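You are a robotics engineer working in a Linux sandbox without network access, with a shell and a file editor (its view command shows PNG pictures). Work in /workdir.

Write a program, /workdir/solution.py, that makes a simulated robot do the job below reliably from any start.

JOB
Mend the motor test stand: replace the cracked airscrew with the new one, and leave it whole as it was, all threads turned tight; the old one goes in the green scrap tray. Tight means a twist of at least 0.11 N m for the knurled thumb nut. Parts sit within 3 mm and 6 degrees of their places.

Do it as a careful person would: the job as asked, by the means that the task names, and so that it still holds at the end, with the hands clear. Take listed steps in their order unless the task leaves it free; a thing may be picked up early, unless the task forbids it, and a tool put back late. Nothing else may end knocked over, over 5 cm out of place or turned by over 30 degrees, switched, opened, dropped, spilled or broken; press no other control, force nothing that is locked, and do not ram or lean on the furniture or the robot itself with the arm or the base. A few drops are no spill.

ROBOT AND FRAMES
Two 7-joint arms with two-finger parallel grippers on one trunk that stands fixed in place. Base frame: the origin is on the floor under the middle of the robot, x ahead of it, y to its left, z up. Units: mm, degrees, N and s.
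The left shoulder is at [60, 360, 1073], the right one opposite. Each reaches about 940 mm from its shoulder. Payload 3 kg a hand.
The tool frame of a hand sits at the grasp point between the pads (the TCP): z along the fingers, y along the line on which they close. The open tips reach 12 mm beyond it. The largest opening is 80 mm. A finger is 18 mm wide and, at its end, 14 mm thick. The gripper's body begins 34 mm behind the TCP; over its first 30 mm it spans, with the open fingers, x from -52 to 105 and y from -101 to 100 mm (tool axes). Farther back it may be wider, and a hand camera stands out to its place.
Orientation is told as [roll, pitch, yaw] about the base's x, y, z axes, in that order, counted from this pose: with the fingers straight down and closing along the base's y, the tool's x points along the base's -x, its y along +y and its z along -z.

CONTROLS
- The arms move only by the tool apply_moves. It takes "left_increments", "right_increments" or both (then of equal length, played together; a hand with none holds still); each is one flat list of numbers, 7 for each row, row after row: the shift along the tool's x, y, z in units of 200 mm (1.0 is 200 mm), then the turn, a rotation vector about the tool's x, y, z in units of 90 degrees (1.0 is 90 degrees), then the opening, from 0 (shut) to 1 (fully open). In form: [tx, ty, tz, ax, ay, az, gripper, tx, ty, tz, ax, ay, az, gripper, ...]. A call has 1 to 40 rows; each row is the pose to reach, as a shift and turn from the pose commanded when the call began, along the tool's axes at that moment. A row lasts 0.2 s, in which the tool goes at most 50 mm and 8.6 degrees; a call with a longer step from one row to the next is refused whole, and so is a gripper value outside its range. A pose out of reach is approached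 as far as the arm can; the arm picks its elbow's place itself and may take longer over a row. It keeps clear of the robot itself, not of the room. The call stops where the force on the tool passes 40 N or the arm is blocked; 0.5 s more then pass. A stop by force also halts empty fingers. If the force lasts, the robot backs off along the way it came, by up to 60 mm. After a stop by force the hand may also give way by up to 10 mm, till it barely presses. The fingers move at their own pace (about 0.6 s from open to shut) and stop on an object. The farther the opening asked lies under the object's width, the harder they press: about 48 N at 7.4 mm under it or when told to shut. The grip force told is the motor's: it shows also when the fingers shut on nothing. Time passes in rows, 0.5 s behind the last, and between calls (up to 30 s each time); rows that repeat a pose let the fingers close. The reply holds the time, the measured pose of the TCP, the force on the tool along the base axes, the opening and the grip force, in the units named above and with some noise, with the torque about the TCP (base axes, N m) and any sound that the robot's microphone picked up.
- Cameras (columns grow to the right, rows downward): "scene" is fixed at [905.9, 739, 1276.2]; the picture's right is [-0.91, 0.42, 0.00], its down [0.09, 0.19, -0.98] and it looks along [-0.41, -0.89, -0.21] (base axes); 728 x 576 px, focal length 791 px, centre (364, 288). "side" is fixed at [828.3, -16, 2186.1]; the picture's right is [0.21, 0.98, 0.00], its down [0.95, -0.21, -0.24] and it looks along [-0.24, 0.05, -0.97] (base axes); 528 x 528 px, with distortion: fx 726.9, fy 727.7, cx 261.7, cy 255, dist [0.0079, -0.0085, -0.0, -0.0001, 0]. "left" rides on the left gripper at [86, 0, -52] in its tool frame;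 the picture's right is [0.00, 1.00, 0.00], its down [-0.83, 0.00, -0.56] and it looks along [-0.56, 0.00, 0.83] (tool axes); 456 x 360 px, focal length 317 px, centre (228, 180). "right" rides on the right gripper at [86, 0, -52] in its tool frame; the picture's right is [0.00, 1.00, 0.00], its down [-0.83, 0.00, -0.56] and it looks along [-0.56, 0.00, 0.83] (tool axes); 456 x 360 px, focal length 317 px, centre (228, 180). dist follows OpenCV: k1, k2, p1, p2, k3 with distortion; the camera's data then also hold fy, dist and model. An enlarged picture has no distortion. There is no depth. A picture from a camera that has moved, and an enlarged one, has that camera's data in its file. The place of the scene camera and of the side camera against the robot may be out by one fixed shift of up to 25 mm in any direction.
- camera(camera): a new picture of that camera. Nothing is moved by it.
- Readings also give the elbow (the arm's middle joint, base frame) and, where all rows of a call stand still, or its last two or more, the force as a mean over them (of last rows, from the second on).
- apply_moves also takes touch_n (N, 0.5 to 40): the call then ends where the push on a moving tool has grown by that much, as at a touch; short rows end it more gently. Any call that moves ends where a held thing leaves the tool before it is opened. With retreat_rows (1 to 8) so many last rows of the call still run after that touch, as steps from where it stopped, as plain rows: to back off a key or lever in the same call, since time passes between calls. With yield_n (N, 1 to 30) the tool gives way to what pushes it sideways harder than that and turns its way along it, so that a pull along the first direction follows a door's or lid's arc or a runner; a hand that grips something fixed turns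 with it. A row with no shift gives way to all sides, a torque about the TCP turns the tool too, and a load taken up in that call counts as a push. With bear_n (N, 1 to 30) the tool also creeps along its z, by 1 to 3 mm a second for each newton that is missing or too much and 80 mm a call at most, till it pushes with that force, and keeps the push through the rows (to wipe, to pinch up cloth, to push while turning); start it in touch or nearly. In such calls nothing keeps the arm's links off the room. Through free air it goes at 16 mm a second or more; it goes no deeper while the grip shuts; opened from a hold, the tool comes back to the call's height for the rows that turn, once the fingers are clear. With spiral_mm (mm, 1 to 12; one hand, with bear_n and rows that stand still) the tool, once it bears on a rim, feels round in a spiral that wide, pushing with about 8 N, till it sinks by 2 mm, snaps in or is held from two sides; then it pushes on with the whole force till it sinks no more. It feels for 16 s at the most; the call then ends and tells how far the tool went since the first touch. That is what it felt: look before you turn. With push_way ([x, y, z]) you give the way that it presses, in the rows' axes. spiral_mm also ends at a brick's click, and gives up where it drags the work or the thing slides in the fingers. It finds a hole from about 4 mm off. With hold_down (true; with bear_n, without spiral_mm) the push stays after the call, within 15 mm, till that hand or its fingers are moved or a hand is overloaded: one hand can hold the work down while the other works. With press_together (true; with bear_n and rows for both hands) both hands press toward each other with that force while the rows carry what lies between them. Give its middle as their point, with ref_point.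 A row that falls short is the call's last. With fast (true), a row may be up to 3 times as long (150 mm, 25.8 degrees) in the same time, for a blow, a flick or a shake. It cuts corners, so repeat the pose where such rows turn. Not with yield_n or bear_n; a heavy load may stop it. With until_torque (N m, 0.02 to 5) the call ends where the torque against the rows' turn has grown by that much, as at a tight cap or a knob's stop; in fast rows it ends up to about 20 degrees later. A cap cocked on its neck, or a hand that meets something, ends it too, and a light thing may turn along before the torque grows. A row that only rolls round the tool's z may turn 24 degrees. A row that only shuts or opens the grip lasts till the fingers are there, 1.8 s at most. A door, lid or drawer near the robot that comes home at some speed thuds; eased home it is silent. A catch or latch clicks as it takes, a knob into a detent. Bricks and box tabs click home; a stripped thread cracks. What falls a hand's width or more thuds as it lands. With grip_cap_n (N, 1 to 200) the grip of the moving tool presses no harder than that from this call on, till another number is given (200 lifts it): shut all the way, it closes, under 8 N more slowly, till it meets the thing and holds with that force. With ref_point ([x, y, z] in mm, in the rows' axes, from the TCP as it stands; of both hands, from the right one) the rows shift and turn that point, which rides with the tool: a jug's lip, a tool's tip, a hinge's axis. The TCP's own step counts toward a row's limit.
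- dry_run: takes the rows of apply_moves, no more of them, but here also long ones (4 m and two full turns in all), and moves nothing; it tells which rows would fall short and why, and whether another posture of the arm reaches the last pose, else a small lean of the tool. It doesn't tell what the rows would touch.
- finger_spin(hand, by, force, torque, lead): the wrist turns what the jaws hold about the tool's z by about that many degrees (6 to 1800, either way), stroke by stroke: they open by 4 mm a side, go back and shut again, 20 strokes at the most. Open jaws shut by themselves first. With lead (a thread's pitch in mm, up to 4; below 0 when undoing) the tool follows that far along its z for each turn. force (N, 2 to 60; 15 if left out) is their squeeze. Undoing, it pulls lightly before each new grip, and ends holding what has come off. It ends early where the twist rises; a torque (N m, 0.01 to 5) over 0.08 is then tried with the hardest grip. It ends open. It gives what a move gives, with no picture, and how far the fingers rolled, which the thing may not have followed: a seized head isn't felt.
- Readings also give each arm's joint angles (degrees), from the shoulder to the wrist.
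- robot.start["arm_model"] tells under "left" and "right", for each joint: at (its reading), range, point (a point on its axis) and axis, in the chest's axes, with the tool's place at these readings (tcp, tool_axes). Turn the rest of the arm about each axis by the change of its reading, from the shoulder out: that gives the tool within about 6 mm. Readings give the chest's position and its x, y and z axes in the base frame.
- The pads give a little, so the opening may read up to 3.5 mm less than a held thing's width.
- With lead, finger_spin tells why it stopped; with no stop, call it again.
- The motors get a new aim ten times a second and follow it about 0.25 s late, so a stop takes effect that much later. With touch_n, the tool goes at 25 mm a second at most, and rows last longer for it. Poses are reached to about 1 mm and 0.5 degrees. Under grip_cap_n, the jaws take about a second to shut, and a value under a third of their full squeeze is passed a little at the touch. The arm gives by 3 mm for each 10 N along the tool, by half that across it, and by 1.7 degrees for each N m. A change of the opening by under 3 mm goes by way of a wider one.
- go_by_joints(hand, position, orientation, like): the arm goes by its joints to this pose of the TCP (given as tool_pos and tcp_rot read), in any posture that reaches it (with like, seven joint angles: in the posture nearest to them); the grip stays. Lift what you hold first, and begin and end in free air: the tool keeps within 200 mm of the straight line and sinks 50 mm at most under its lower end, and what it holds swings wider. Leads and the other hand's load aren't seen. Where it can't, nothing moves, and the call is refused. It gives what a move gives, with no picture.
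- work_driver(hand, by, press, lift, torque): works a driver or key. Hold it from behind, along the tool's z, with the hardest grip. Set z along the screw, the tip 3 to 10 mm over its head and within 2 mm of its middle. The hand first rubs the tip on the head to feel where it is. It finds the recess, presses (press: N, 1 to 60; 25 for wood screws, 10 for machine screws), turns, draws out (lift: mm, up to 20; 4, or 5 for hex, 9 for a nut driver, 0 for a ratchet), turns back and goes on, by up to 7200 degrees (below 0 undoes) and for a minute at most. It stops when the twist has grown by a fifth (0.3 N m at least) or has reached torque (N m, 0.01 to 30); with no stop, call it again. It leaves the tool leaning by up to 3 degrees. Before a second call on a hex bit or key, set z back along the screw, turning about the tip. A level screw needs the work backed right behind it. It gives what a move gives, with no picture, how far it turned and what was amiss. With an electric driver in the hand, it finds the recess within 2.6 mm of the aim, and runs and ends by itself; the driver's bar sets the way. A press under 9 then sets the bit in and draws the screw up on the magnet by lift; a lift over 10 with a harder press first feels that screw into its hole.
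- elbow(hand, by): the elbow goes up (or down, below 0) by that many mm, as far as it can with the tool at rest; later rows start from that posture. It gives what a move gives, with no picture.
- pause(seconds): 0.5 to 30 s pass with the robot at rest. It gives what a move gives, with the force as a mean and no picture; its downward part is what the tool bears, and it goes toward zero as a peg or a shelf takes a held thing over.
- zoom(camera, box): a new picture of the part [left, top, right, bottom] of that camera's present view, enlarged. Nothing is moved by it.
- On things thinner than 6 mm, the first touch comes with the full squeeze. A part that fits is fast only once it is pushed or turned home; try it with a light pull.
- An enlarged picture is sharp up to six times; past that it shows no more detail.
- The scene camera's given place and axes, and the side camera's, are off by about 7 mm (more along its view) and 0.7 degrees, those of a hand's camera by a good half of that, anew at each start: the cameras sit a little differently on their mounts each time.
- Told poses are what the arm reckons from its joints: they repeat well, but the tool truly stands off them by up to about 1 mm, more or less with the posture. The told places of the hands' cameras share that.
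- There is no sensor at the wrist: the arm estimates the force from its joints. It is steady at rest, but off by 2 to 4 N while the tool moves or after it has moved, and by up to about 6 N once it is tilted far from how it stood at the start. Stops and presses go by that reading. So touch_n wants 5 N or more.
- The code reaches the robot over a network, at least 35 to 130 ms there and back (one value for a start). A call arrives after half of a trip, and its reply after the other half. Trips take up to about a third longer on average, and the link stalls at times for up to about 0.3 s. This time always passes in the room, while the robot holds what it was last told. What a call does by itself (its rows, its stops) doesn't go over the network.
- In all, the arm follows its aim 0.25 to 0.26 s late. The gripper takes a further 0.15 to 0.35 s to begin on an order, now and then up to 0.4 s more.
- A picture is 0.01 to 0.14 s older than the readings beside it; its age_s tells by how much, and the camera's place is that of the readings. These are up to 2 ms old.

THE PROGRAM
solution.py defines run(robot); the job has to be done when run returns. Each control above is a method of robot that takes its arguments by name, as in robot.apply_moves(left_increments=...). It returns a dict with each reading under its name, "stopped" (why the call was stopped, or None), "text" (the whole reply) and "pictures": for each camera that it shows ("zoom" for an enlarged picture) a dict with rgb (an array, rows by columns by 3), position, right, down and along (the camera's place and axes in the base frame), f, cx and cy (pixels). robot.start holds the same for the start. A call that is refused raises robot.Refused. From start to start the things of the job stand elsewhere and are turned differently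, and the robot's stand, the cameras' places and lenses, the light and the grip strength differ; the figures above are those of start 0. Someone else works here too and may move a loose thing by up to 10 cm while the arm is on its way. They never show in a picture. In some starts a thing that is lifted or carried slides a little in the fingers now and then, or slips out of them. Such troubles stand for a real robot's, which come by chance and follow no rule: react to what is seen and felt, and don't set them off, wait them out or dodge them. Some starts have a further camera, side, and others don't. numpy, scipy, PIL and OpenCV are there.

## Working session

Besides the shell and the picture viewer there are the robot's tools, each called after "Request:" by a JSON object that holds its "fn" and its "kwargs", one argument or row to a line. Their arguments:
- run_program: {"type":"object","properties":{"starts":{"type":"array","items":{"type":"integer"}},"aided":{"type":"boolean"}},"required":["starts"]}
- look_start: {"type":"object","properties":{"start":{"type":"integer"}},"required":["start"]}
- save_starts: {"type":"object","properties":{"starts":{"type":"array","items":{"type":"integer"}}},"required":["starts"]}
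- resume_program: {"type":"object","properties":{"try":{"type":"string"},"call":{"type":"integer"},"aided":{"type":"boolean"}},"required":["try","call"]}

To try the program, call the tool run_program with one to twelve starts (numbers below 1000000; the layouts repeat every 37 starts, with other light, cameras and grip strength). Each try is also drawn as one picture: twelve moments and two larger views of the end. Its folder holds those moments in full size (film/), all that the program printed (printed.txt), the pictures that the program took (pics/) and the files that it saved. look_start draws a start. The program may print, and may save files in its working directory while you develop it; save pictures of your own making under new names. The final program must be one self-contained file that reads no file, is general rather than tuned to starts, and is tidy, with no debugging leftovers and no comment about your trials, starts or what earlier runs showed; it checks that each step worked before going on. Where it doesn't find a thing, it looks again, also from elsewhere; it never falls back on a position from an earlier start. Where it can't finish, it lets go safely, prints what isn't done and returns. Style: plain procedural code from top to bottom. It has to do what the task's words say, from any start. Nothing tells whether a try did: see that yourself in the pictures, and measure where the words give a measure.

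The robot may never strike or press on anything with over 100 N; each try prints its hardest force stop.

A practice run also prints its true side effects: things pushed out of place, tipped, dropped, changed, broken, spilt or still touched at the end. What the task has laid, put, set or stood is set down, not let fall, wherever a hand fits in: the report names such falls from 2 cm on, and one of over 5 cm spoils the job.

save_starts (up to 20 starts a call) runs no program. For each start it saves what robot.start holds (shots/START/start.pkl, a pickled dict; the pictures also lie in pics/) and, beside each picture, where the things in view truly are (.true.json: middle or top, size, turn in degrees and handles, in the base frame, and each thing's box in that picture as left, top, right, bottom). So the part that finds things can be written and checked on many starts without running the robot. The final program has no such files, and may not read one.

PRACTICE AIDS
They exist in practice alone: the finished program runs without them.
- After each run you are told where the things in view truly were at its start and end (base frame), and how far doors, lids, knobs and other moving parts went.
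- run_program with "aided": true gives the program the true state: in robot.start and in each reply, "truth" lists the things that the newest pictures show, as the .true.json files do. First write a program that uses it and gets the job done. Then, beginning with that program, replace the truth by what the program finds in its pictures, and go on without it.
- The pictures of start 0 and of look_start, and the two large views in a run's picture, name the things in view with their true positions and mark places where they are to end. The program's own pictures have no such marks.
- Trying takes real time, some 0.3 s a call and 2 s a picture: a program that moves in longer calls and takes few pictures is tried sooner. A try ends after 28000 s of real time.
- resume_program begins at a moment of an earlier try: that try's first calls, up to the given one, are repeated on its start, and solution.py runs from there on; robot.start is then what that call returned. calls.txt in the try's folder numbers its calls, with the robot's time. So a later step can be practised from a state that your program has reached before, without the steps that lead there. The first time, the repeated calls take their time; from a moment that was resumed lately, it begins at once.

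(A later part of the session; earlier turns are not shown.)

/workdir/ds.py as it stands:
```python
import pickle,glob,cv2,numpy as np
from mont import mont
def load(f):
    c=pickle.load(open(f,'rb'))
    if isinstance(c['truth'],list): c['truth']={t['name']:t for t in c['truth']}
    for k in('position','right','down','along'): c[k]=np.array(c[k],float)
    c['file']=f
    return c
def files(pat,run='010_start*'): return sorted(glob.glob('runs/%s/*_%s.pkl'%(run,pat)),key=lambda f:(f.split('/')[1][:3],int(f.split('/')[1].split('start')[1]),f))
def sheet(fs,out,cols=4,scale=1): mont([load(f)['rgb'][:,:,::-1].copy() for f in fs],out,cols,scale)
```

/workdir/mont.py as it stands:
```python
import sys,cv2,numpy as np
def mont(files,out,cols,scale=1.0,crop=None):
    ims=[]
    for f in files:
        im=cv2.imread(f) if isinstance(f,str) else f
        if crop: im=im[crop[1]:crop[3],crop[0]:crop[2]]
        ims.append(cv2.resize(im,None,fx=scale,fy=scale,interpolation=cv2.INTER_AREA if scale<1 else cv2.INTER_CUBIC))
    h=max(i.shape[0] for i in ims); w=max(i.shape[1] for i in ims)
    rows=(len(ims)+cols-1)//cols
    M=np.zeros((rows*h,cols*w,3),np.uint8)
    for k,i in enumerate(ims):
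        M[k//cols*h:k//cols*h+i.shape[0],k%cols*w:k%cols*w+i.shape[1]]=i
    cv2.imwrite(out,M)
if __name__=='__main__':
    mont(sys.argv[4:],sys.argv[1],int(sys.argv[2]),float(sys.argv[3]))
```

View /workdir/v/a.png

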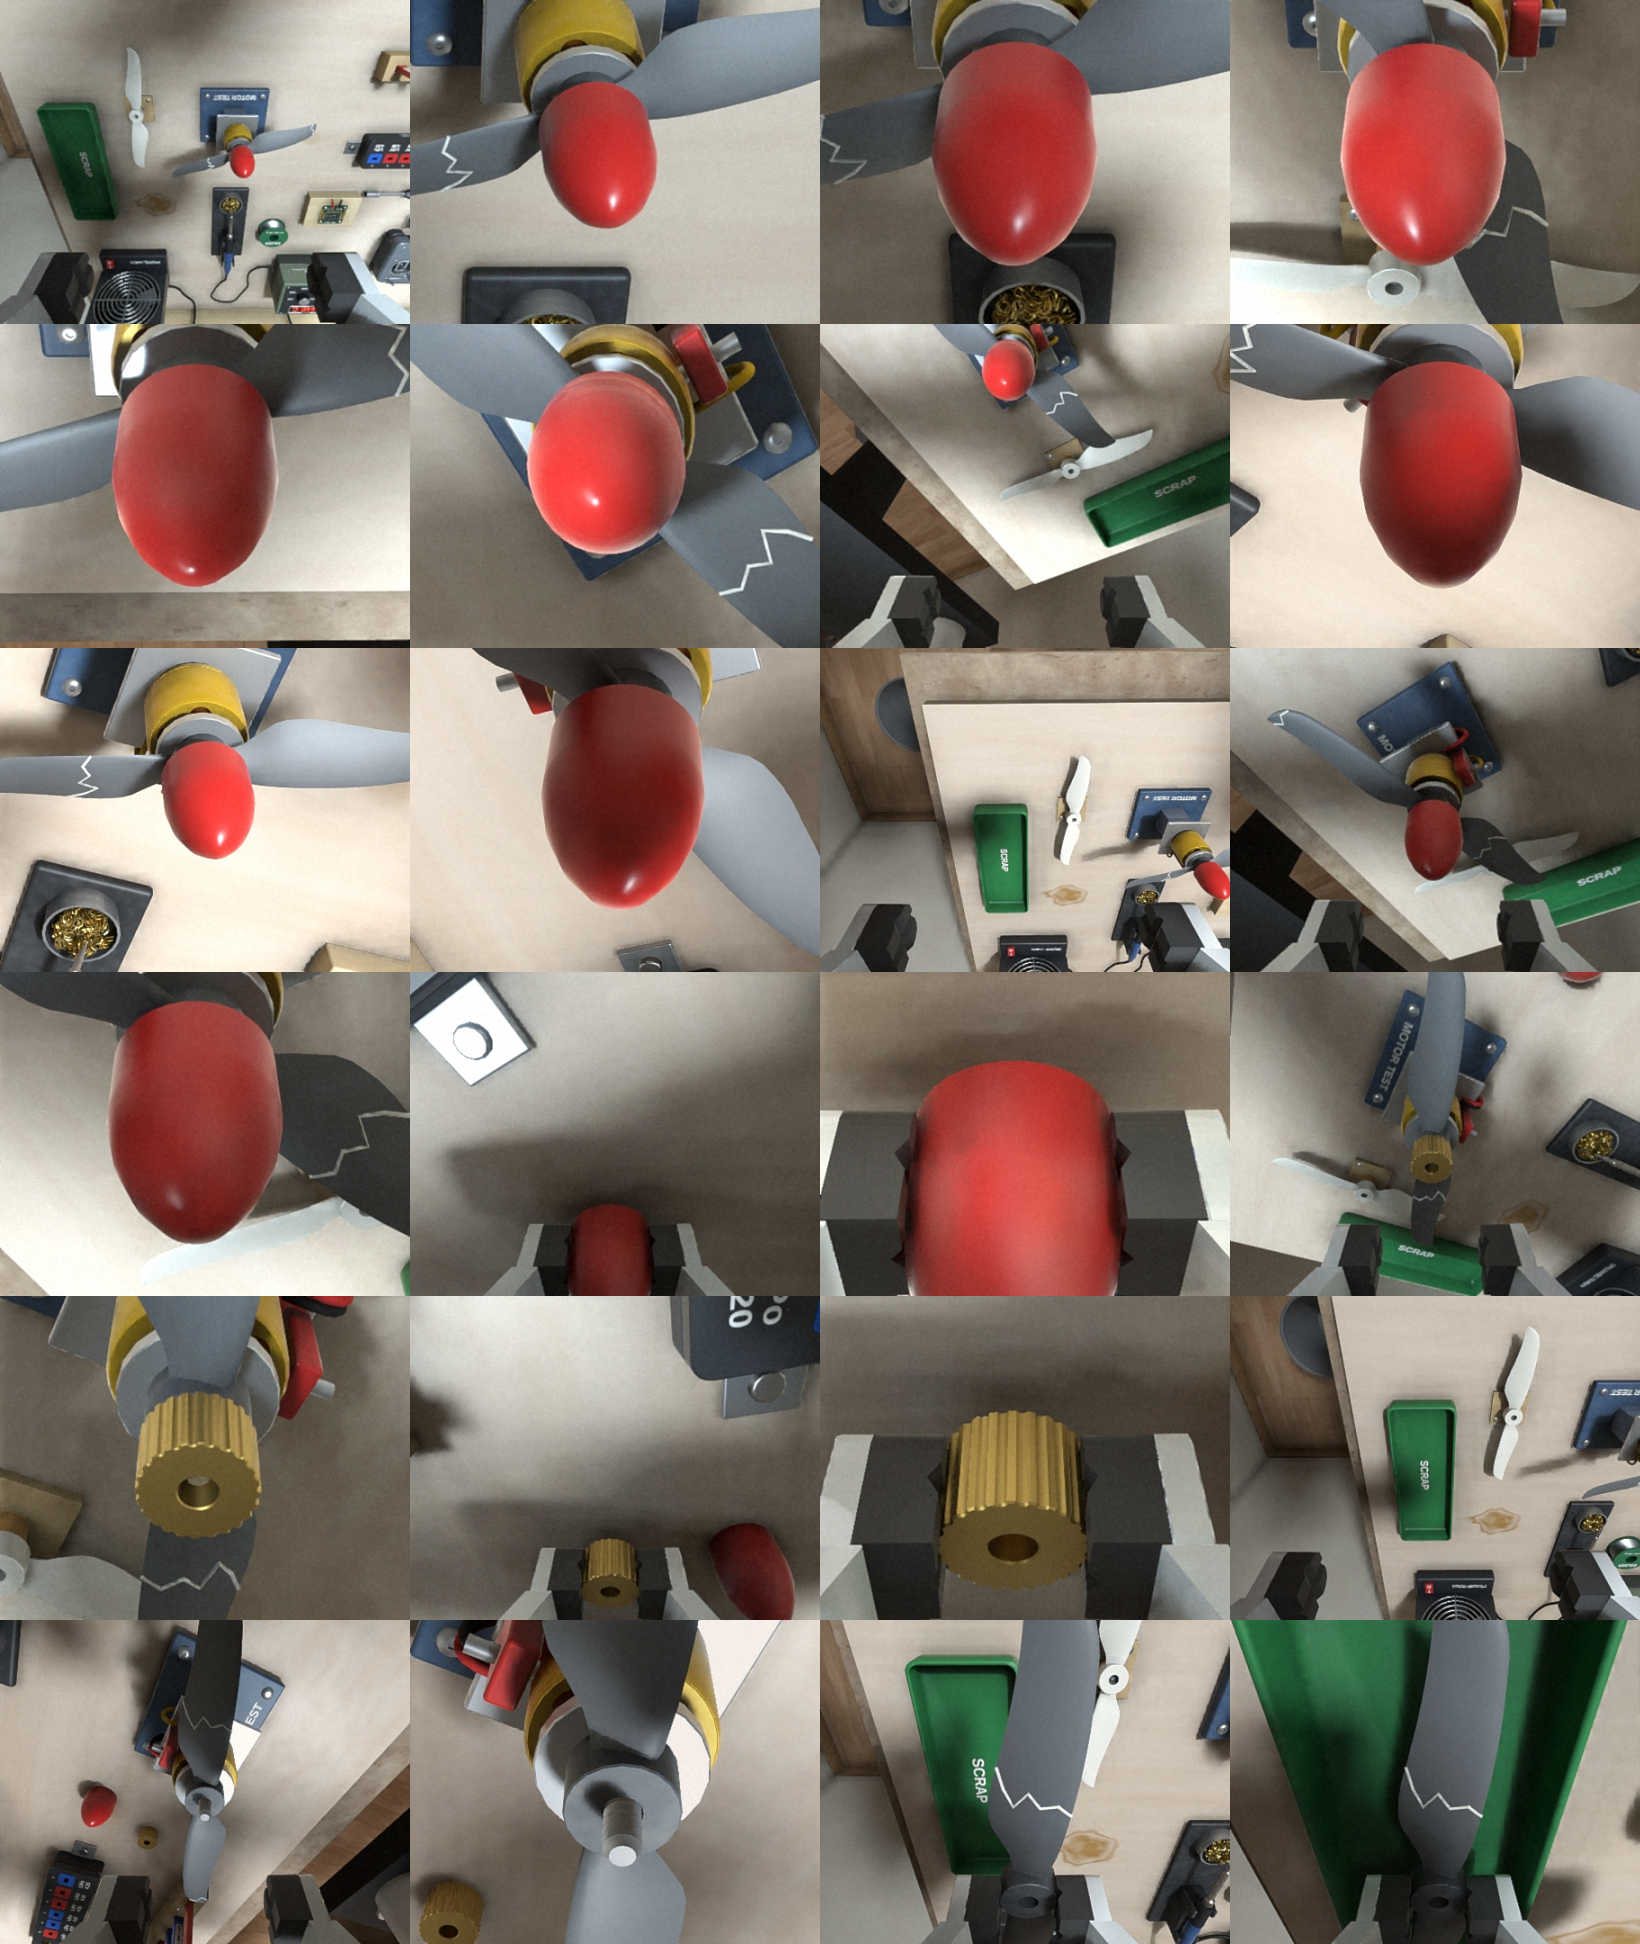

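View /workdir/v/b.png

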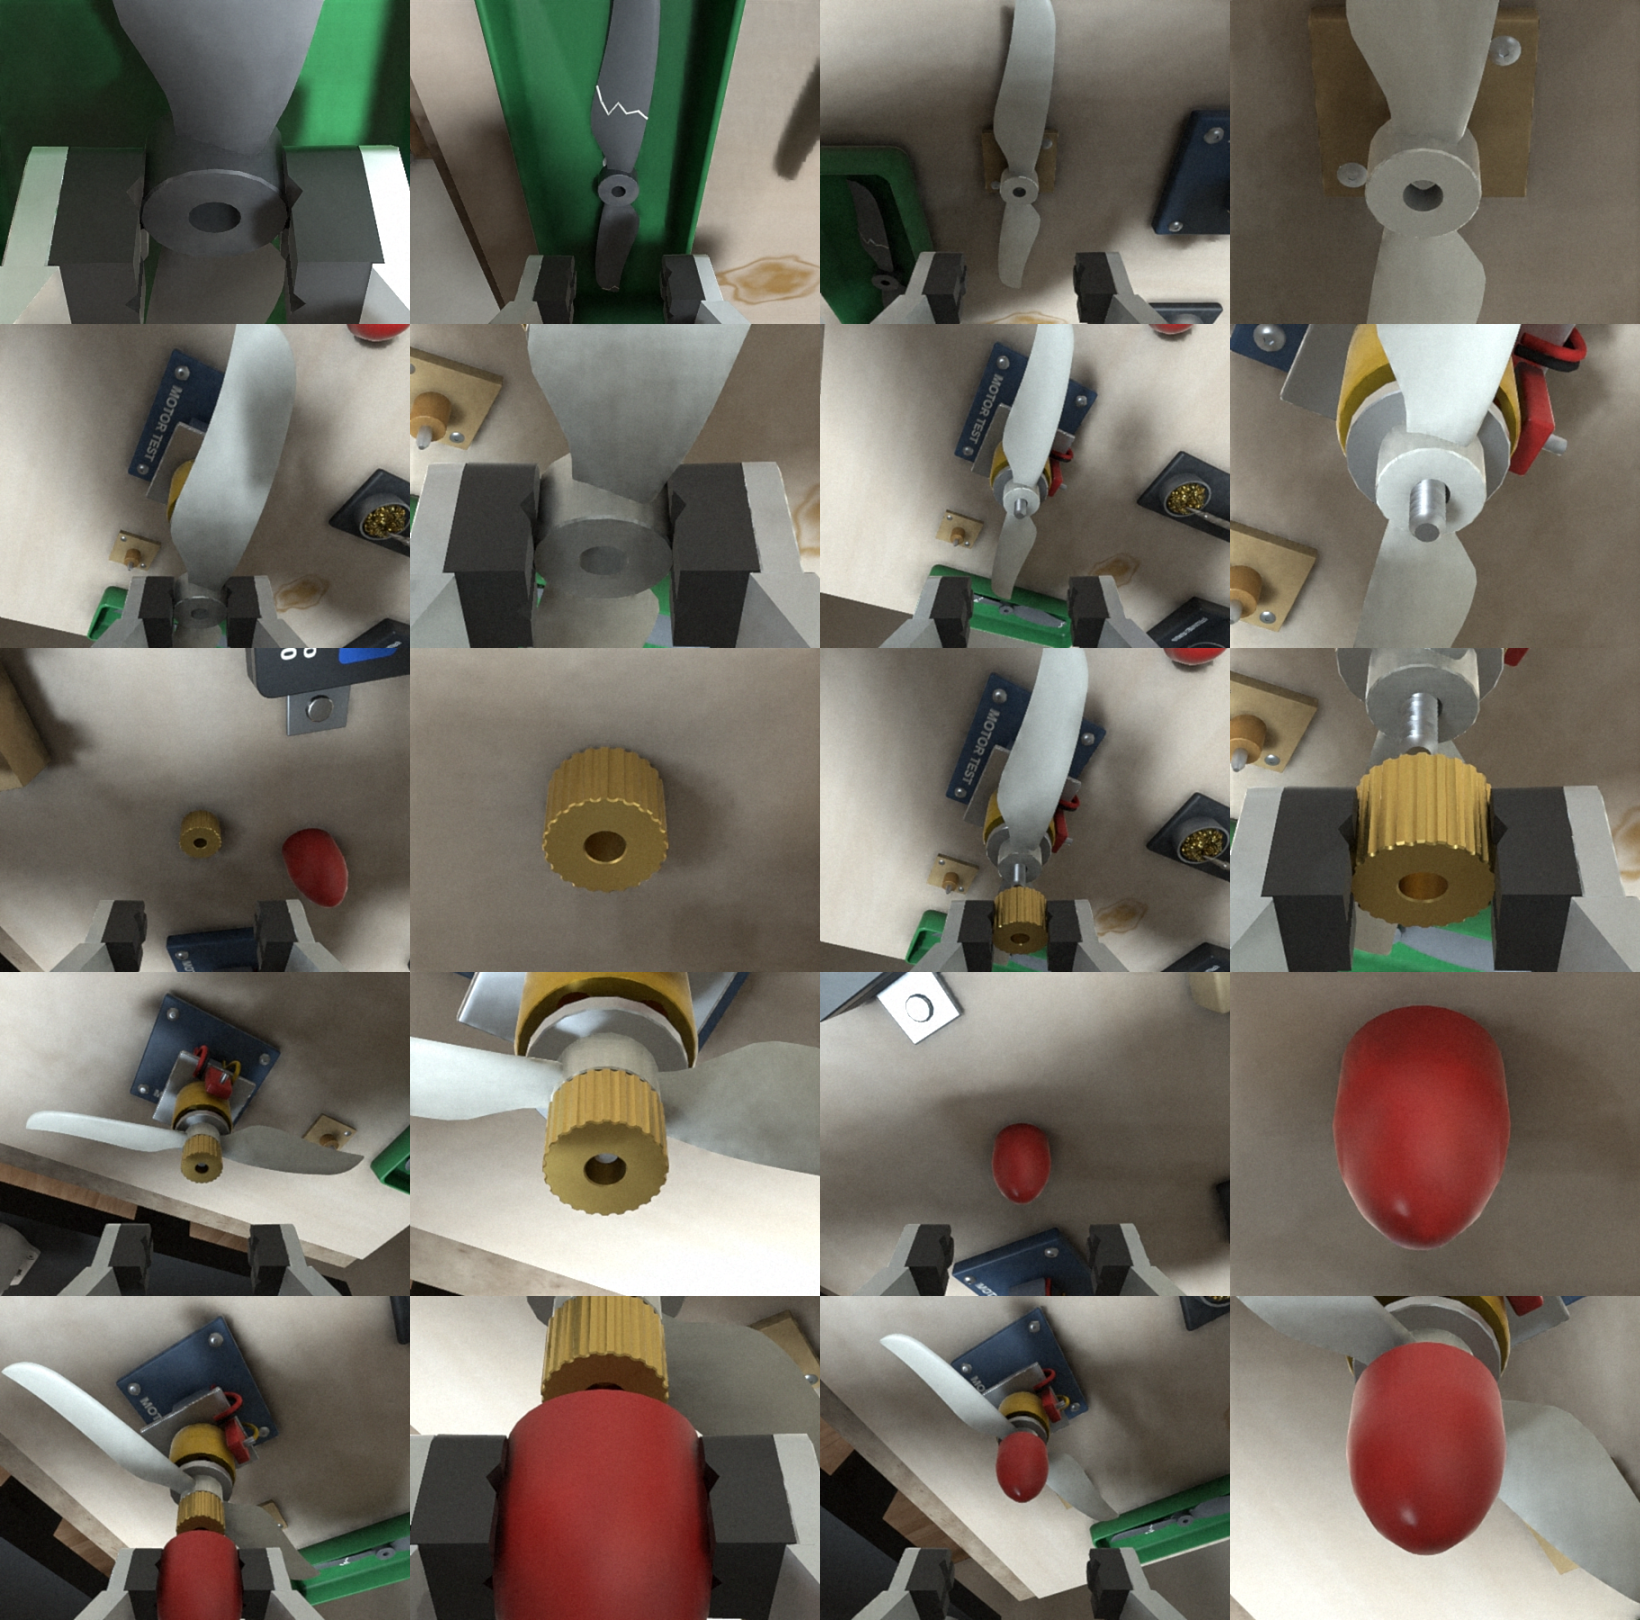

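```bash
cd /workdir; python3 -c "
from ds import *
ims=[load(f)['rgb'][240:,:,::-1].copy() for f in files('over')[:6]+files('overR')[:6]]
mont(ims,'v/a.png',2,1.8)
for f in files('over')[:6]+files('overR')[:6]:
    c=load(f); p,R=c['pose']; print(c['opening'],R.T@(c['position']-p),R.T@c['along'],R.T@c['right'],c['f'],c['cx'],c['cy'],list(c.keys()) if f==files('over')[0] else '')
"; cat omap.py | head -40
```

```text
79.9 [ 87.40649166   0.49364086 -53.6518549 ] [-5.60855932e-01 -1.44924670e-04  8.27881147e-01] [-4.03140982e-04  1.00000162e+00 -5.39680207e-05] 317.0 228.0 180.0 ['position', 'right', 'down', 'along', 'f', 'cx', 'cy', 'age_s', 'rgb', 'truth', 'pose', 'opening', 'hand', 'held', 'file']
80.0 [ 85.99154261  -1.54992157 -53.84999854] [-5.63143072e-01  5.80351552e-04  8.26418389e-01] [ 9.45502677e-04  9.99999873e-01 -9.83499372e-05] 317.0 228.0 180.0 
79.9 [ 87.70386191   0.60647737 -54.25315467] [-5.61760178e-01 -6.59464525e-05  8.27281716e-01] [-7.91539324e-04  1.00000333e+00 -4.98619263e-04] 317.0 228.0 180.0 
79.9 [ 87.2         -0.41289743 -53.60176784] [-0.5628     -0.00228538  0.82659706] [-5.00000000e-04  9.99997398e-01  2.49065751e-03] 317.0 228.0 180.0 
79.9 [ 86.20950363  -1.45590993 -53.55316806] [-0.56095507 -0.00242649  0.82787734] [-0.00104446  0.9999973   0.00224715] 317.0 228.0 180.0 
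80.0 [ 86.4         -1.19389699 -53.7979982 ] [-5.63200000e-01 -3.57832430e-04  8.26301883e-01] [-1.00000000e-04  1.00000214e+00  3.54668436e-04] 317.0 228.0 180.0 
79.9 [ 85.93287467   0.21789975 -51.25020556] [-5.60765265e-01  3.51112043e-04  8.27960684e-01] [-1.85035210e-04  1.00001845e+00 -5.63057943e-04] 317.0 228.0 180.0 
80.0 [ 86.71172349  -0.09191732 -50.95133521] [-5.61766636e-01 -3.89986380e-04  8.27383668e-01] [0.00129607 1.00000547 0.00135241] 317.0 228.0 180.0 
79.9 [ 8.63204026e+01 -1.98754829e-02 -5.16020126e+01] [-5.61515029e-01 -8.84092615e-05  8.27469827e-01] [-8.13608667e-04  1.00000751e+00 -4.06508561e-04] 317.0 228.0 180.0 
79.9 [ 86.39842643  -0.41902572 -52.30178131] [-5.61792738e-01  1.73206699e-04  8.27305645e-01] [0.00329065 0.99999375 0.00199064] 317.0 228.0 180.0 
79.9 [ 86.72288578   0.94832929 -51.40303253] [-0.56232062 -0.00151354  0.8268679 ] [-4.80363218e-05  1.00000162e+00  1.90017925e-03] 317.0 228.0 180.0 
80.0 [ 86.58905453  -0.3        -50.94895127] [-0.56314323 -0.0021      0.82641839] [-9.03314753e-04  1.00000000e+00  1.89842631e-03] 317.0 228.0 180.0 
import pickle,json,glob,numpy as np,cv2
from lib import proj
from mont import mont
ims=[]
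for i in (4,8):
    s=pickle.load(open(f'shots/{i}/start.pkl','rb'))
    T={}
    for f in glob.glob(f'shots/{i}/pics/*.true.json'):
        for t in json.load(open(f))['things']: T[t['name']]=t
    X,Y,_=T['spinner']['centre']
    c=s['pictures']['side']
    xs=np.arange(350,-200,-1.)/1; ys=np.arange(400,-400,-1.)
    P=np.stack(np.broadcast_arrays(X+xs[:,None],Y+ys[None,:],868.),-1)
    uv=proj(c,P).astype(np.float32)
    im=cv2.remap(np.ascontiguousarray(c['rgb'][:,:,::-1]),uv[...,0],uv[...,1],cv2.INTER_CUBIC)
    im=cv2.resize(im,None,fx=1.4,fy=1.4)
    for x in range(-200,351,50):
        cv2.line(im,(0,int((350-x)*1.4)),(2000,int((350-x)*1.4)),(255,255,0),1); cv2.putText(im,str(x),(0,int((350-x)*1.4)),0,.4,(0,0,255))
    for y in range(-400,401,50):
        cv2.line(im,(int((400-y)*1.4),0),(int((400-y)*1.4),2000),(255,255,0),1); cv2.putText(im,str(y),(int((400-y)*1.4),12),0,.4,(0,0,255))
    ims.append(im)
mont(ims,'v/m.png',1)
```

View /workdir/v/a.png

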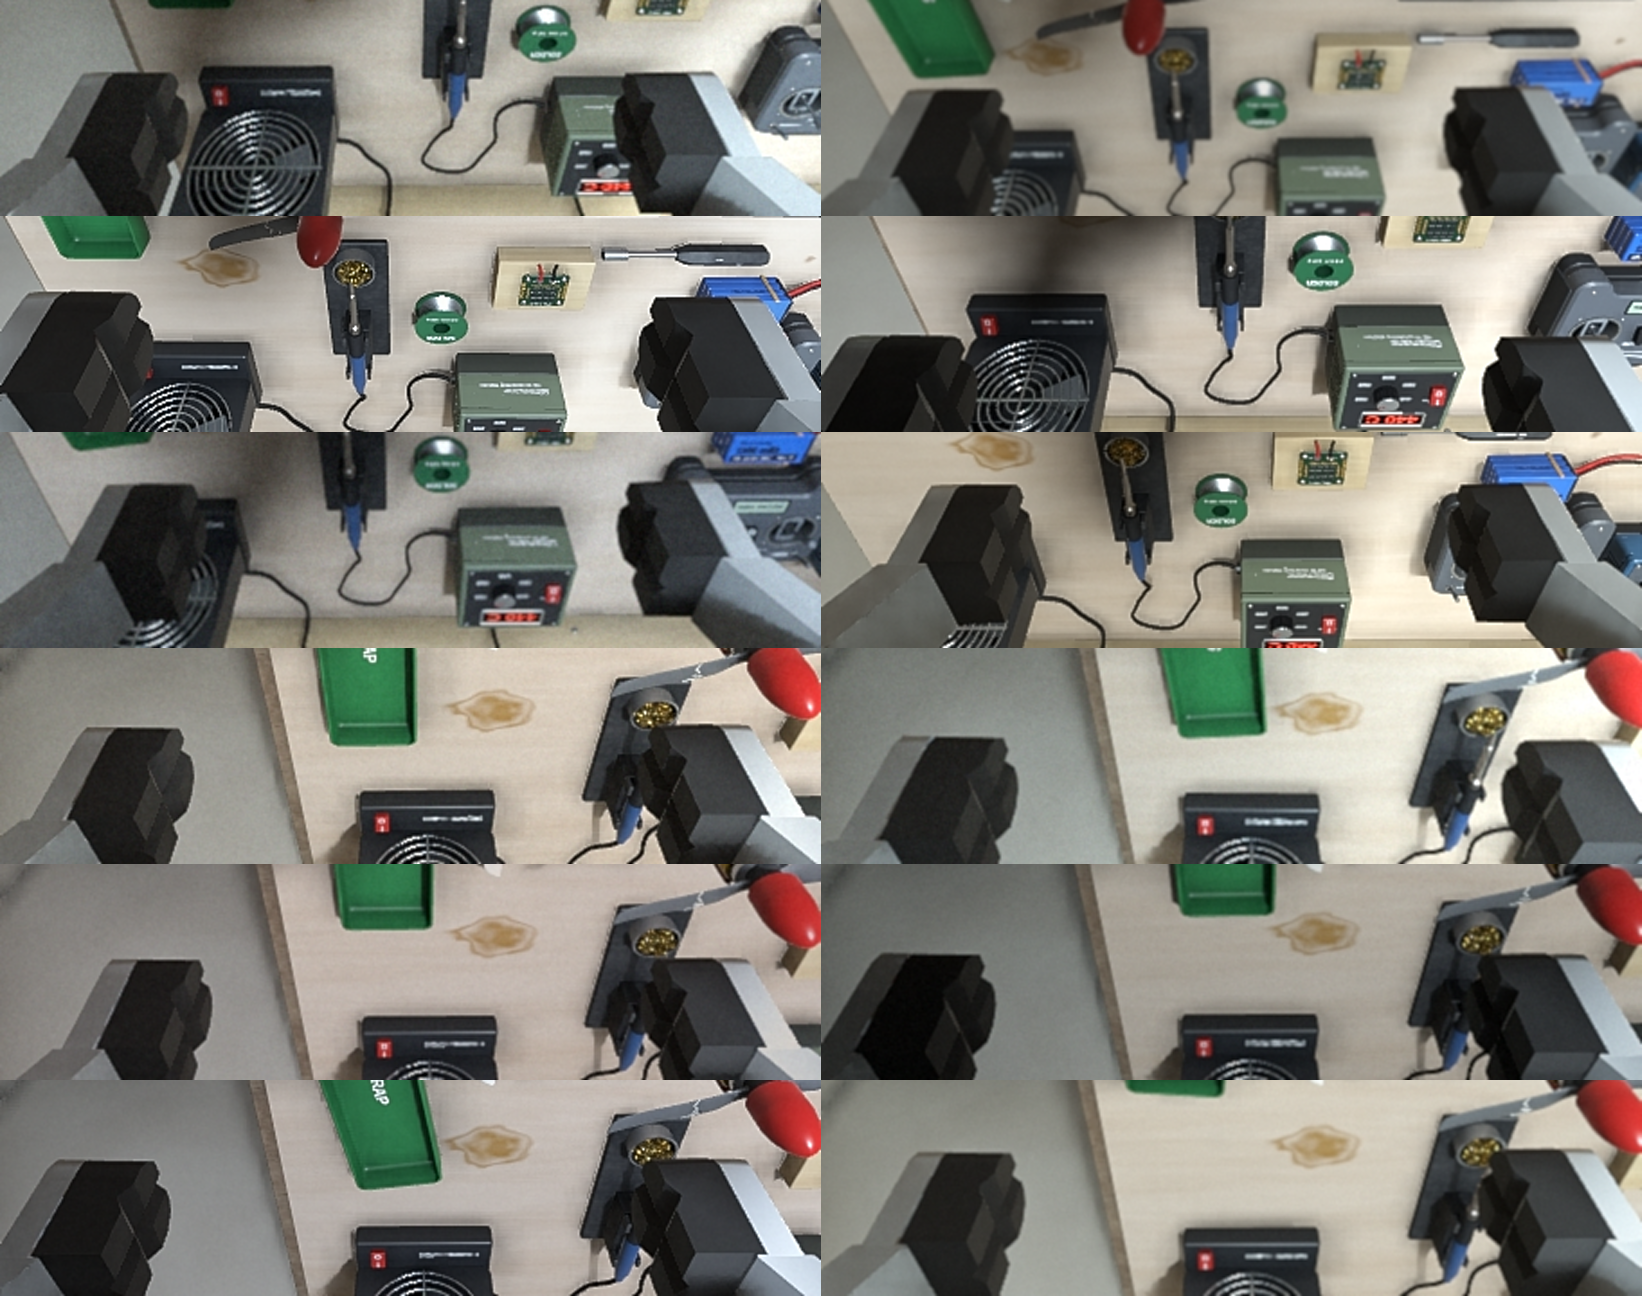

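```bash
cd /workdir; cat > cal1.py <<'E'
from ds import *
from scipy.optimize import least_squares
from scipy.spatial.transform import Rotation as Rot
from scipy import ndimage as ndi
M=np.array([86,0,-52.]); A=np.array([-.562,0,.827]); A/=np.linalg.norm(A)
MR=np.array([[0,1,0],np.cross(A,[0,1,0]),A])
def contour(c):
    im=c['rgb'].astype(np.float32); r=im[...,0]-(im[...,1]+im[...,2])/2
    red=(im[...,0]>1.6*im[...,1])&(im[...,0]>1.6*im[...,2])&(im[...,0]>30)&(abs(im[...,1]-im[...,2])<0.22*im[...,0])
    red=ndi.binary_fill_holes(ndi.binary_closing(red,iterations=2)); red=ndi.binary_opening(red,iterations=12)
    l,n=ndi.label(red); k=np.argmax(np.bincount(l.ravel())[1:])+1
    cs,_=cv2.findContours((l==k).astype(np.uint8),cv2.RETR_EXTERNAL,cv2.CHAIN_APPROX_NONE)
    p=cs[0][:,0].astype(float); p=ndi.gaussian_filter1d(p,4,axis=0,mode='wrap'); t=np.roll(p,-3,0)-np.roll(p,3,0); nn=np.stack([-t[:,1],t[:,0]],1); nn/=np.linalg.norm(nn,axis=1)[:,None]
    if ((p-p.mean(0))*nn).sum()<0: nn=-nn
    p=p[::6]; nn=nn[::6]; s=np.arange(-6,16,.25)
    q=p[:,None]+s[None,:,None]*nn[:,None]
    g=ndi.gaussian_filter(r,1.0); v=ndi.map_coordinates(g,[q[...,1],q[...,0]],order=3,mode='nearest')
    d=np.gradient(v,axis=1); k=d.argmin(1)
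    return q[np.arange(len(q)),k]+0.5
def camera(c,m,told):
    p,R=c['pose']
    if told: pos=c['position']; Rc=np.array([c['right'],c['down'],c['along']]); R=Rc.T@MR
    else: pos=p+R@M; Rc=MR@R.T
    return pos+R@m[:3], Rot.from_rotvec(np.radians(m[3:])).as_matrix()@Rc
def pr(c,cam,P):
    d=(P-cam[0])@cam[1].T; return d[...,:2]/d[...,2:]*c['f']+[c['cx'],c['cy']]
TH=np.linspace(0,2*np.pi,48,endpoint=False); N=np.stack([np.cos(TH),np.sin(TH)],0)
HS=np.array([0,14,18,22,26,30,33,35.5,37]); a=np.linspace(0,2*np.pi,72,endpoint=False)
def body(prof): return np.concatenate([np.stack([r*np.cos(a),r*np.sin(a),h+0*a],1) for h,r in zip(HS,prof)])
if __name__=='__main__':
    D={}
    for s in range(12):
        D[s]=[load(f) for f in files('zcal','010_start%d'%s)]
        for c in D[s]: c['con']=contour(c); c['sup']=(c['con']@N).max(0); c['P']=np.array([*D[s][0]['truth']['spinner']['centre'][:2],979.])
    pickle.dump(D,open('v/zcal.pkl','wb'))
    prof=np.array([14,14,13.3,12.3,10.6,8.3,5.8,3,0.3])
    for told in (1,0):
        def res1(m,cs,prof):
            B=body(prof)
            return np.concatenate([((pr(c,camera(c,m,told),c['P']+B)@N).max(0)-c['sup'])/c['f']*np.linalg.norm(c['P']-c['position']) for c in cs]+[m[3:]*0.3])
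        ms={s:np.zeros(6) for s in D if len(D[s])>=5}
        for it in range(3):
            for s in ms: ms[s]=least_squares(res1,ms[s],args=(D[s][:5],prof),loss='soft_l1',f_scale=.3).x
            prof=least_squares(lambda p:np.concatenate([res1(ms[s],D[s][:5],p) for s in ms]),prof,loss='soft_l1',f_scale=.3).x
        print('told',told,np.round(prof,2))
        for s in ms: print(s,np.round(ms[s],2),np.round(res1(ms[s],D[s][:5],prof)[:-3].reshape(5,-1).std(1),2))
E
python3 cal1.py
```

```text
told 1 [14.17 14.07 13.33 12.42 10.86  8.63  6.37  3.67  0.3 ]
0 [ 3.53  2.46  0.27  0.29 -0.08 -0.53] [0.3  0.75 0.36 0.79 0.25]
1 [ 6.34 -1.12  1.57 -0.05 -0.71  0.59] [0.18 2.13 0.29 1.66 0.15]
2 [-6.46  2.78  9.97  0.37  0.03 -0.58] [0.13 1.12 0.48 0.94 0.63]
3 [-3.42  0.6  13.36 -0.02 -0.05 -0.46] [0.18 0.69 0.44 0.92 1.  ]
4 [ 3.89 -4.02 -5.12 -0.12 -1.43  0.19] [0.09 1.19 0.47 0.6  0.15]
5 [ 1.26 -1.9  -4.05 -0.77 -0.01  0.6 ] [0.13 1.41 0.37 1.03 0.26]
6 [ 4.22 -3.52 -0.41  0.23  0.22  0.66] [0.14 1.   0.75 1.08 0.51]
8 [ 7.54 -0.58 -2.77  0.03 -0.27  0.01] [0.17 0.91 0.49 0.53 0.17]
9 [ 1.63  1.65  1.56 -0.17  0.21 -0.05] [0.15 0.31 0.21 0.24 0.12]
10 [ 4.36 -1.66 -5.19  0.1   0.12 -0.05] [0.23 0.57 0.22 0.81 0.29]
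11 [-6.89  1.68  9.52 -0.11  0.23 -0.08] [0.17 0.77 0.72 1.48 0.44]
told 0 [14.13 14.07 13.34 12.44 10.83  8.69  6.49  4.1   0.3 ]
0 [ 3.48  1.01 -0.85  0.15 -0.38  0.13] [0.3  0.19 0.13 0.24 0.24]
1 [ 6.3  -0.65 -0.32  0.17 -0.68 -0.36] [0.15 0.5  0.19 0.63 0.19]
2 [-6.49  2.15  8.46  0.17  0.06  0.08] [0.12 0.24 0.09 0.15 0.6 ]
3 [-4.59e+00  2.40e-01  1.33e+01 -2.00e-01 -1.00e-02 -2.50e-01] [0.17 0.23 0.12 0.24 0.96]
4 [ 2.14 -0.81 -5.9  -0.3  -0.41 -0.25] [0.09 0.09 0.24 0.16 0.11]
5 [ 1.67 -1.22 -4.89 -0.24  0.19 -0.46] [0.08 0.24 0.07 0.2  0.26]
6 [ 5.61 -3.69 -3.49  0.18  0.07 -0.07] [0.11 0.19 0.15 0.43 0.5 ]
8 [ 9.45  0.71 -5.06  0.15  0.01  0.14] [0.15 0.71 0.19 0.69 0.18]
9 [ 3.9   1.87 -1.23  0.05  0.15  0.03] [0.12 0.98 0.26 1.   0.12]
10 [ 3.41 -1.8  -5.78  0.01  0.24 -0.08] [0.18 0.2  0.24 0.27 0.27]
11 [-4.22  2.5   6.33  0.12  0.35 -0.  ] [0.15 0.19 0.16 0.09 0.42]
```

```bash
cd /workdir; cat > cal2.py <<'E'
from cal1 import *
D=pickle.load(open('v/zcal.pkl','rb'))
np.set_printoptions(suppress=True,linewidth=150)
prof=np.array([14.13,14.07,13.34,12.44,10.83,8.69,6.49,4.1,0.3]); B=body(prof)
out={}
for told in (1,0):
    def res1(m,cs):
        return np.concatenate([((pr(c,camera(c,m[:6],told),c['P']+[*m[6:],0]+B)@N).max(0)-c['sup'])/c['f']*np.linalg.norm(c['P']-c['position']) for c in cs]+[m[3:6]*0.5,m[6:]*.2])
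    for s in D:
        if len(D[s])<8: continue
        m=least_squares(res1,np.zeros(8),args=(D[s][:5],),loss='soft_l1',f_scale=.3).x
        mr=least_squares(lambda m:res1(np.r_[m,0,0],D[s][5:8]),np.zeros(6),loss='soft_l1',f_scale=.3).x
        print(s,np.round(m,2),np.round(res1(m,D[s][:5])[:-5].reshape(5,-1).std(1),2),np.round(mr,1),np.round(res1(np.r_[mr,0,0],D[s][5:8])[:-5].reshape(3,-1).std(1),2))
        out[s]={'left':m[:6],'right':mr,'off':m[6:]}
pickle.dump(out,open('v/mounts.pkl','wb'))
ims=[]
for s in (0,1,3,4):
  for c in D[s][:5]:
    im=c['rgb'][:,:,::-1].copy()
    for q in c['con']: cv2.circle(im,(int(q[0]),int(q[1])),1,(0,255,0),-1)
    ims.append(im)
mont(ims,'v/a.png',5,.7)
E
python3 cal2.py
```

```text
0 [ 3.34  1.21  0.41  0.23 -0.4   0.05 -0.88  0.48] [0.3  0.17 0.24 0.18 0.25] [-0.4 -0.1  2.1  0.1  0.2 -2. ] [0.39 0.1  0.17]
1 [ 3.93  0.21  2.15 -0.14 -0.3  -0.1  -0.14 -2.14] [0.18 0.17 0.19 0.15 0.13] [-5.2 -5.4  7.5  0.4 -0.1  0.2] [0.15 0.11 0.13]
2 [-7.13  2.06 10.07  0.13 -0.01 -0.02 -1.1   0.57] [0.12 0.11 0.12 0.12 0.61] [ 6.  -2.5  0.1 -0.2  0.3 -0. ] [0.2  0.15 0.16]
3 [-5.27  0.31 13.99 -0.37  0.   -0.34 -0.84 -0.5 ] [0.18 0.21 0.18 0.21 0.98] [-3.1  0.8  5.1 -0.1  0.5 -1.3] [0.57 0.56 1.24]
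4 [ 2.92 -2.21 -4.67 -0.11 -0.9  -0.16  0.23 -1.09] [0.08 0.24 0.33 0.18 0.13] [-3.5  1.6  4.3  0.  -0.1 -0.7] [0.27 0.14 0.21]
5 [ 0.74 -0.48 -3.7  -0.57  0.37 -0.    0.45 -1.39] [0.1  0.15 0.13 0.11 0.26] [-2.3 -4.5  1.7  0.1 -0.2 -0.4] [0.19 0.11 0.15]
6 [ 5.77 -2.7  -1.54  0.35  0.3   0.32  1.42  0.5 ] [0.12 0.18 0.16 0.24 0.53] [-1.9  9.8 -7.7 -2.4  1.2 -2.2] [4.6  0.23 2.27]
8 [ 7.71  0.05 -2.99  0.08 -0.25 -0.44  0.94 -0.47] [0.13 0.12 0.13 0.11 0.17] [  2.4   4.7 -18.4  -1.9   0.   -1.2] [2.59 0.22 1.11]
9 [ 1.91  1.83  1.21 -0.14  0.22 -0.18  0.35  0.  ] [0.11 0.11 0.13 0.08 0.11] [ 3.9  4.7 -1.7 -0.8  0.3 -1.3] [0.2  0.14 0.93]
10 [ 3.21 -2.   -4.47  0.04  0.11 -0.12 -0.6  -0.66] [0.18 0.13 0.22 0.1  0.27] [-4.2 10.9 -8.8 -2.4  1.2 -1.7] [4.32 0.18 1.55]
11 [-5.26  2.31  7.99 -0.01  0.2  -0.11  1.19  0.76] [0.15 0.23 0.35 0.18 0.41] [ 7.1 -1.8  4.7  1.7 -0.3  1.8] [1.02 0.36 0.25]
0 [ 3.26  1.31 -0.83  0.12 -0.29 -0.03  0.15 -0.21] [0.3  0.09 0.09 0.07 0.24] [ 0.3 -0.4  2.7  0.3  0.2 -0.1] [0.5  0.08 0.13]
1 [ 5.33 -0.55  0.22  0.12 -0.57 -0.52 -0.34 -0.61] [0.15 0.12 0.09 0.13 0.17] [-5.2 -4.4  7.9  0.2  0.2  0.1] [0.14 0.11 0.12]
2 [-6.34  2.06  8.35  0.18  0.02  0.13  0.03  0.17] [0.12 0.12 0.1  0.12 0.62] [ 4.8 -1.2 -0.2 -0.7  0.4 -1.3] [0.18 0.12 0.14]
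3 [-4.7   0.37 13.32 -0.21  0.04 -0.32  0.02 -0.12] [0.17 0.21 0.12 0.2  0.95] [-2.8  1.6  5.7 -0.1  0.7 -1.4] [0.55 0.56 1.17]
4 [ 2.23 -0.72 -5.92 -0.26 -0.39 -0.31  0.08 -0.05] [0.09 0.12 0.25 0.1  0.11] [-2.8  1.9  5.2 -0.  -0.  -0.7] [0.24 0.14 0.16]
5 [ 2.06 -1.33 -5.06 -0.17  0.13 -0.49  0.18  0.13] [0.08 0.12 0.13 0.1  0.26] [-2.1 -3.5  2.3 -0.   0.1 -0.7] [0.21 0.12 0.14]
6 [ 5.62 -3.54 -3.71  0.16  0.08 -0.21  0.29 -0.04] [0.12 0.2  0.21 0.26 0.51] [-3.1 10.  -9.  -2.9  1.2 -2.7] [4.86 0.27 2.25]
8 [ 8.21  0.66 -4.5   0.06  0.03 -0.07 -0.29 -0.82] [0.14 0.1  0.1  0.08 0.17] [  4.7   3.5 -10.6  -0.7   0.1  -0.4] [2.56 0.19 1.09]
9 [ 2.16  2.03 -0.68 -0.12  0.23 -0.37 -0.16 -1.14] [0.11 0.11 0.07 0.08 0.12] [ 5.2  3.8  0.  -0.5  0.3 -0.7] [0.17 0.12 0.88]
10 [ 3.54 -1.77 -5.93  0.02  0.23 -0.06  0.05  0.09] [0.19 0.21 0.28 0.18 0.27] [-2.8  8.9 -7.  -2.   0.9 -1. ] [3.98 0.15 1.58]
11 [-4.34  2.51  6.37  0.12  0.36 -0.02 -0.03 -0.09] [0.15 0.13 0.16 0.11 0.42] [ 3.4  1.1  0.6  0.1 -0.2 -0.1] [1.12 0.31 0.25]
```

View /workdir/v/a.png

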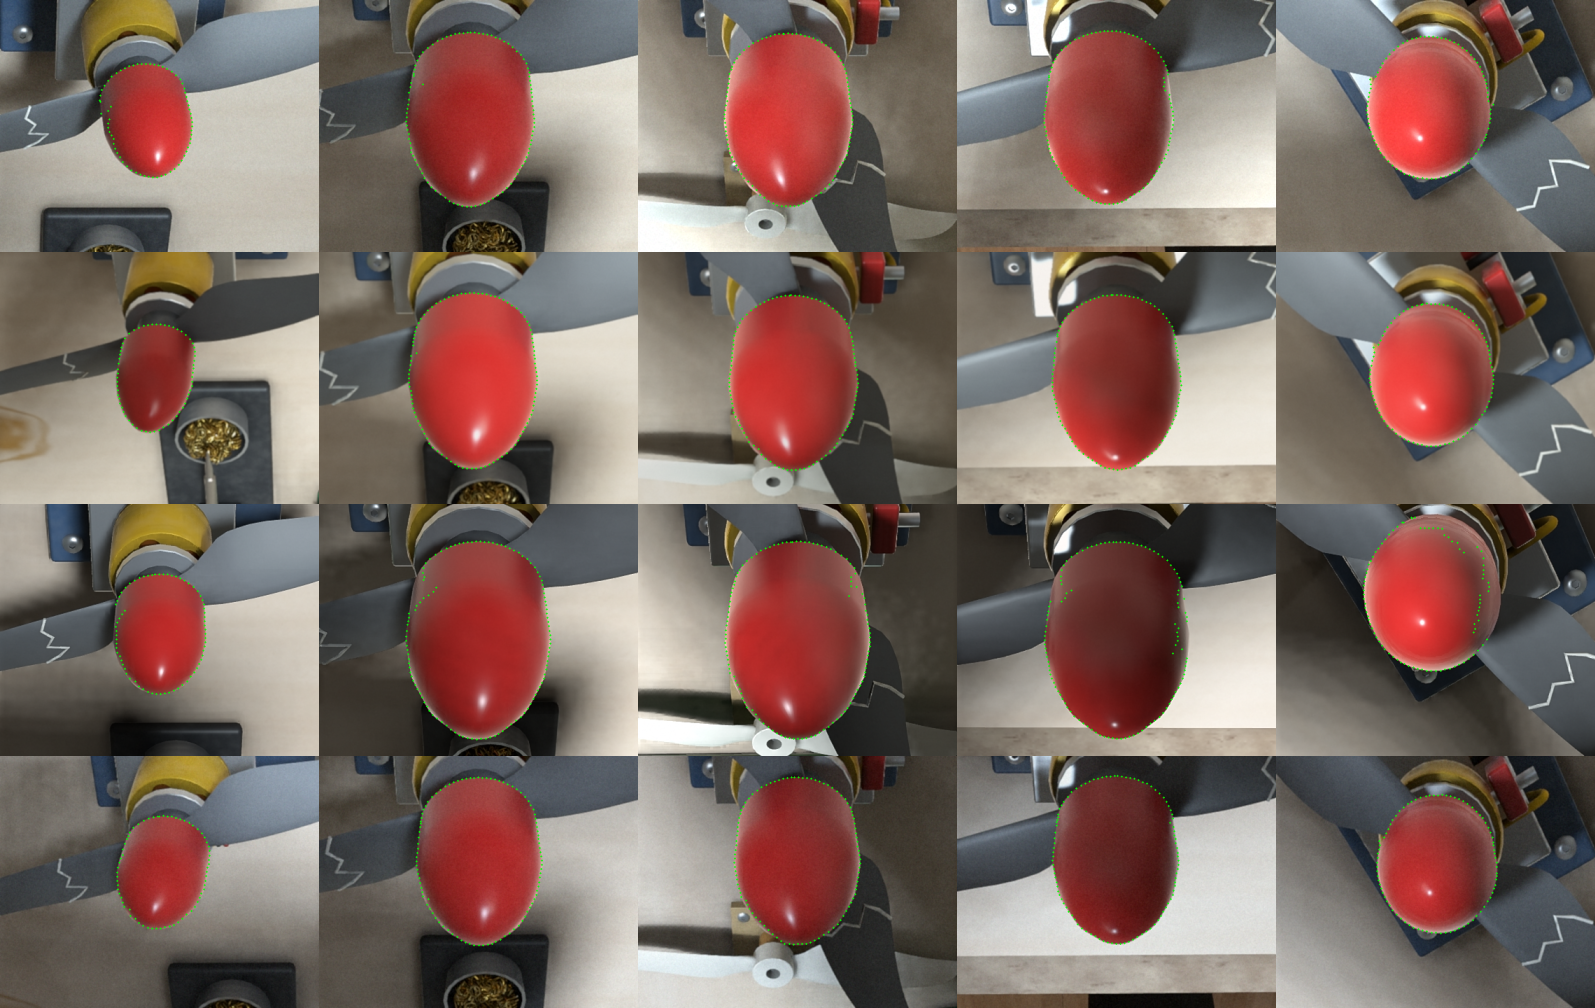

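```bash
cd /workdir; cat > g1.py <<'E'
from cal1 import *
MO=pickle.load(open('v/mounts.pkl','rb'))
def st(c): return int(c['file'].split('start')[1].split('/')[0])
def cc(c): return camera(c,MO[st(c)][c['hand']],0)
def rect(c,P):
    uv=(pr(c,cc(c),P)-.5).astype(np.float32)
    return cv2.remap(c['rgb'][:,:,::-1].copy(),uv[...,0],uv[...,1],cv2.INTER_CUBIC)
if __name__=='__main__':
    ims=[]
    for s in (0,2,4,5,10,11):
        c=load(files('cal','010_start%d'%s)[0]); p,R=c['pose']; print(c['opening'])
        ys=np.arange(-55,55,.125); zs=np.arange(20,-20,-.125)
        P=p+np.stack(np.broadcast_arrays(9.,ys[None],zs[:,None]),-1)@R.T
        im=rect(c,P); im=(255*(im/255)**.6).astype(np.uint8)
        for y in (-44,-40,-30,30,40,44): im[::4,int((y+55)*8)]=(0,0,255)
        for z in (12,0,-12): im[int((20-z)*8),::4]=(0,0,255)
        ims.append(im)
    mont(ims,'v/a.png',2)
    ims=[]
    for s in (0,2,4):
      for pat,n in (('pick_new','new airscrew'),('over','new airscrew'),('tight','new airscrew'),('over','cracked airscrew')):
        c=load(files(pat,'010_start%d'%s)[-1]); t=c['truth'][n]; R=Rot.from_euler('z',t['yaw'],degrees=True).as_matrix()
        xs=np.arange(-100,100,.25); ys=np.arange(25,-25,-.25)
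        P=np.array(t['centre'])+np.stack(np.broadcast_arrays(xs[None],ys[:,None],0.5),-1)@R.T
        im=rect(c,P)
        for x in range(-90,91,10): im[::4,int((x+100)*4)]=(0,0,255)
        for y in (-10,0,10): im[int((25-y)*4),::4]=(0,0,255)
        ims.append(im)
    mont(ims,'v/b.png',2)
E
python3 g1.py
```

```text
60.0
59.7
60.5
60.1
60.0
60.2
```

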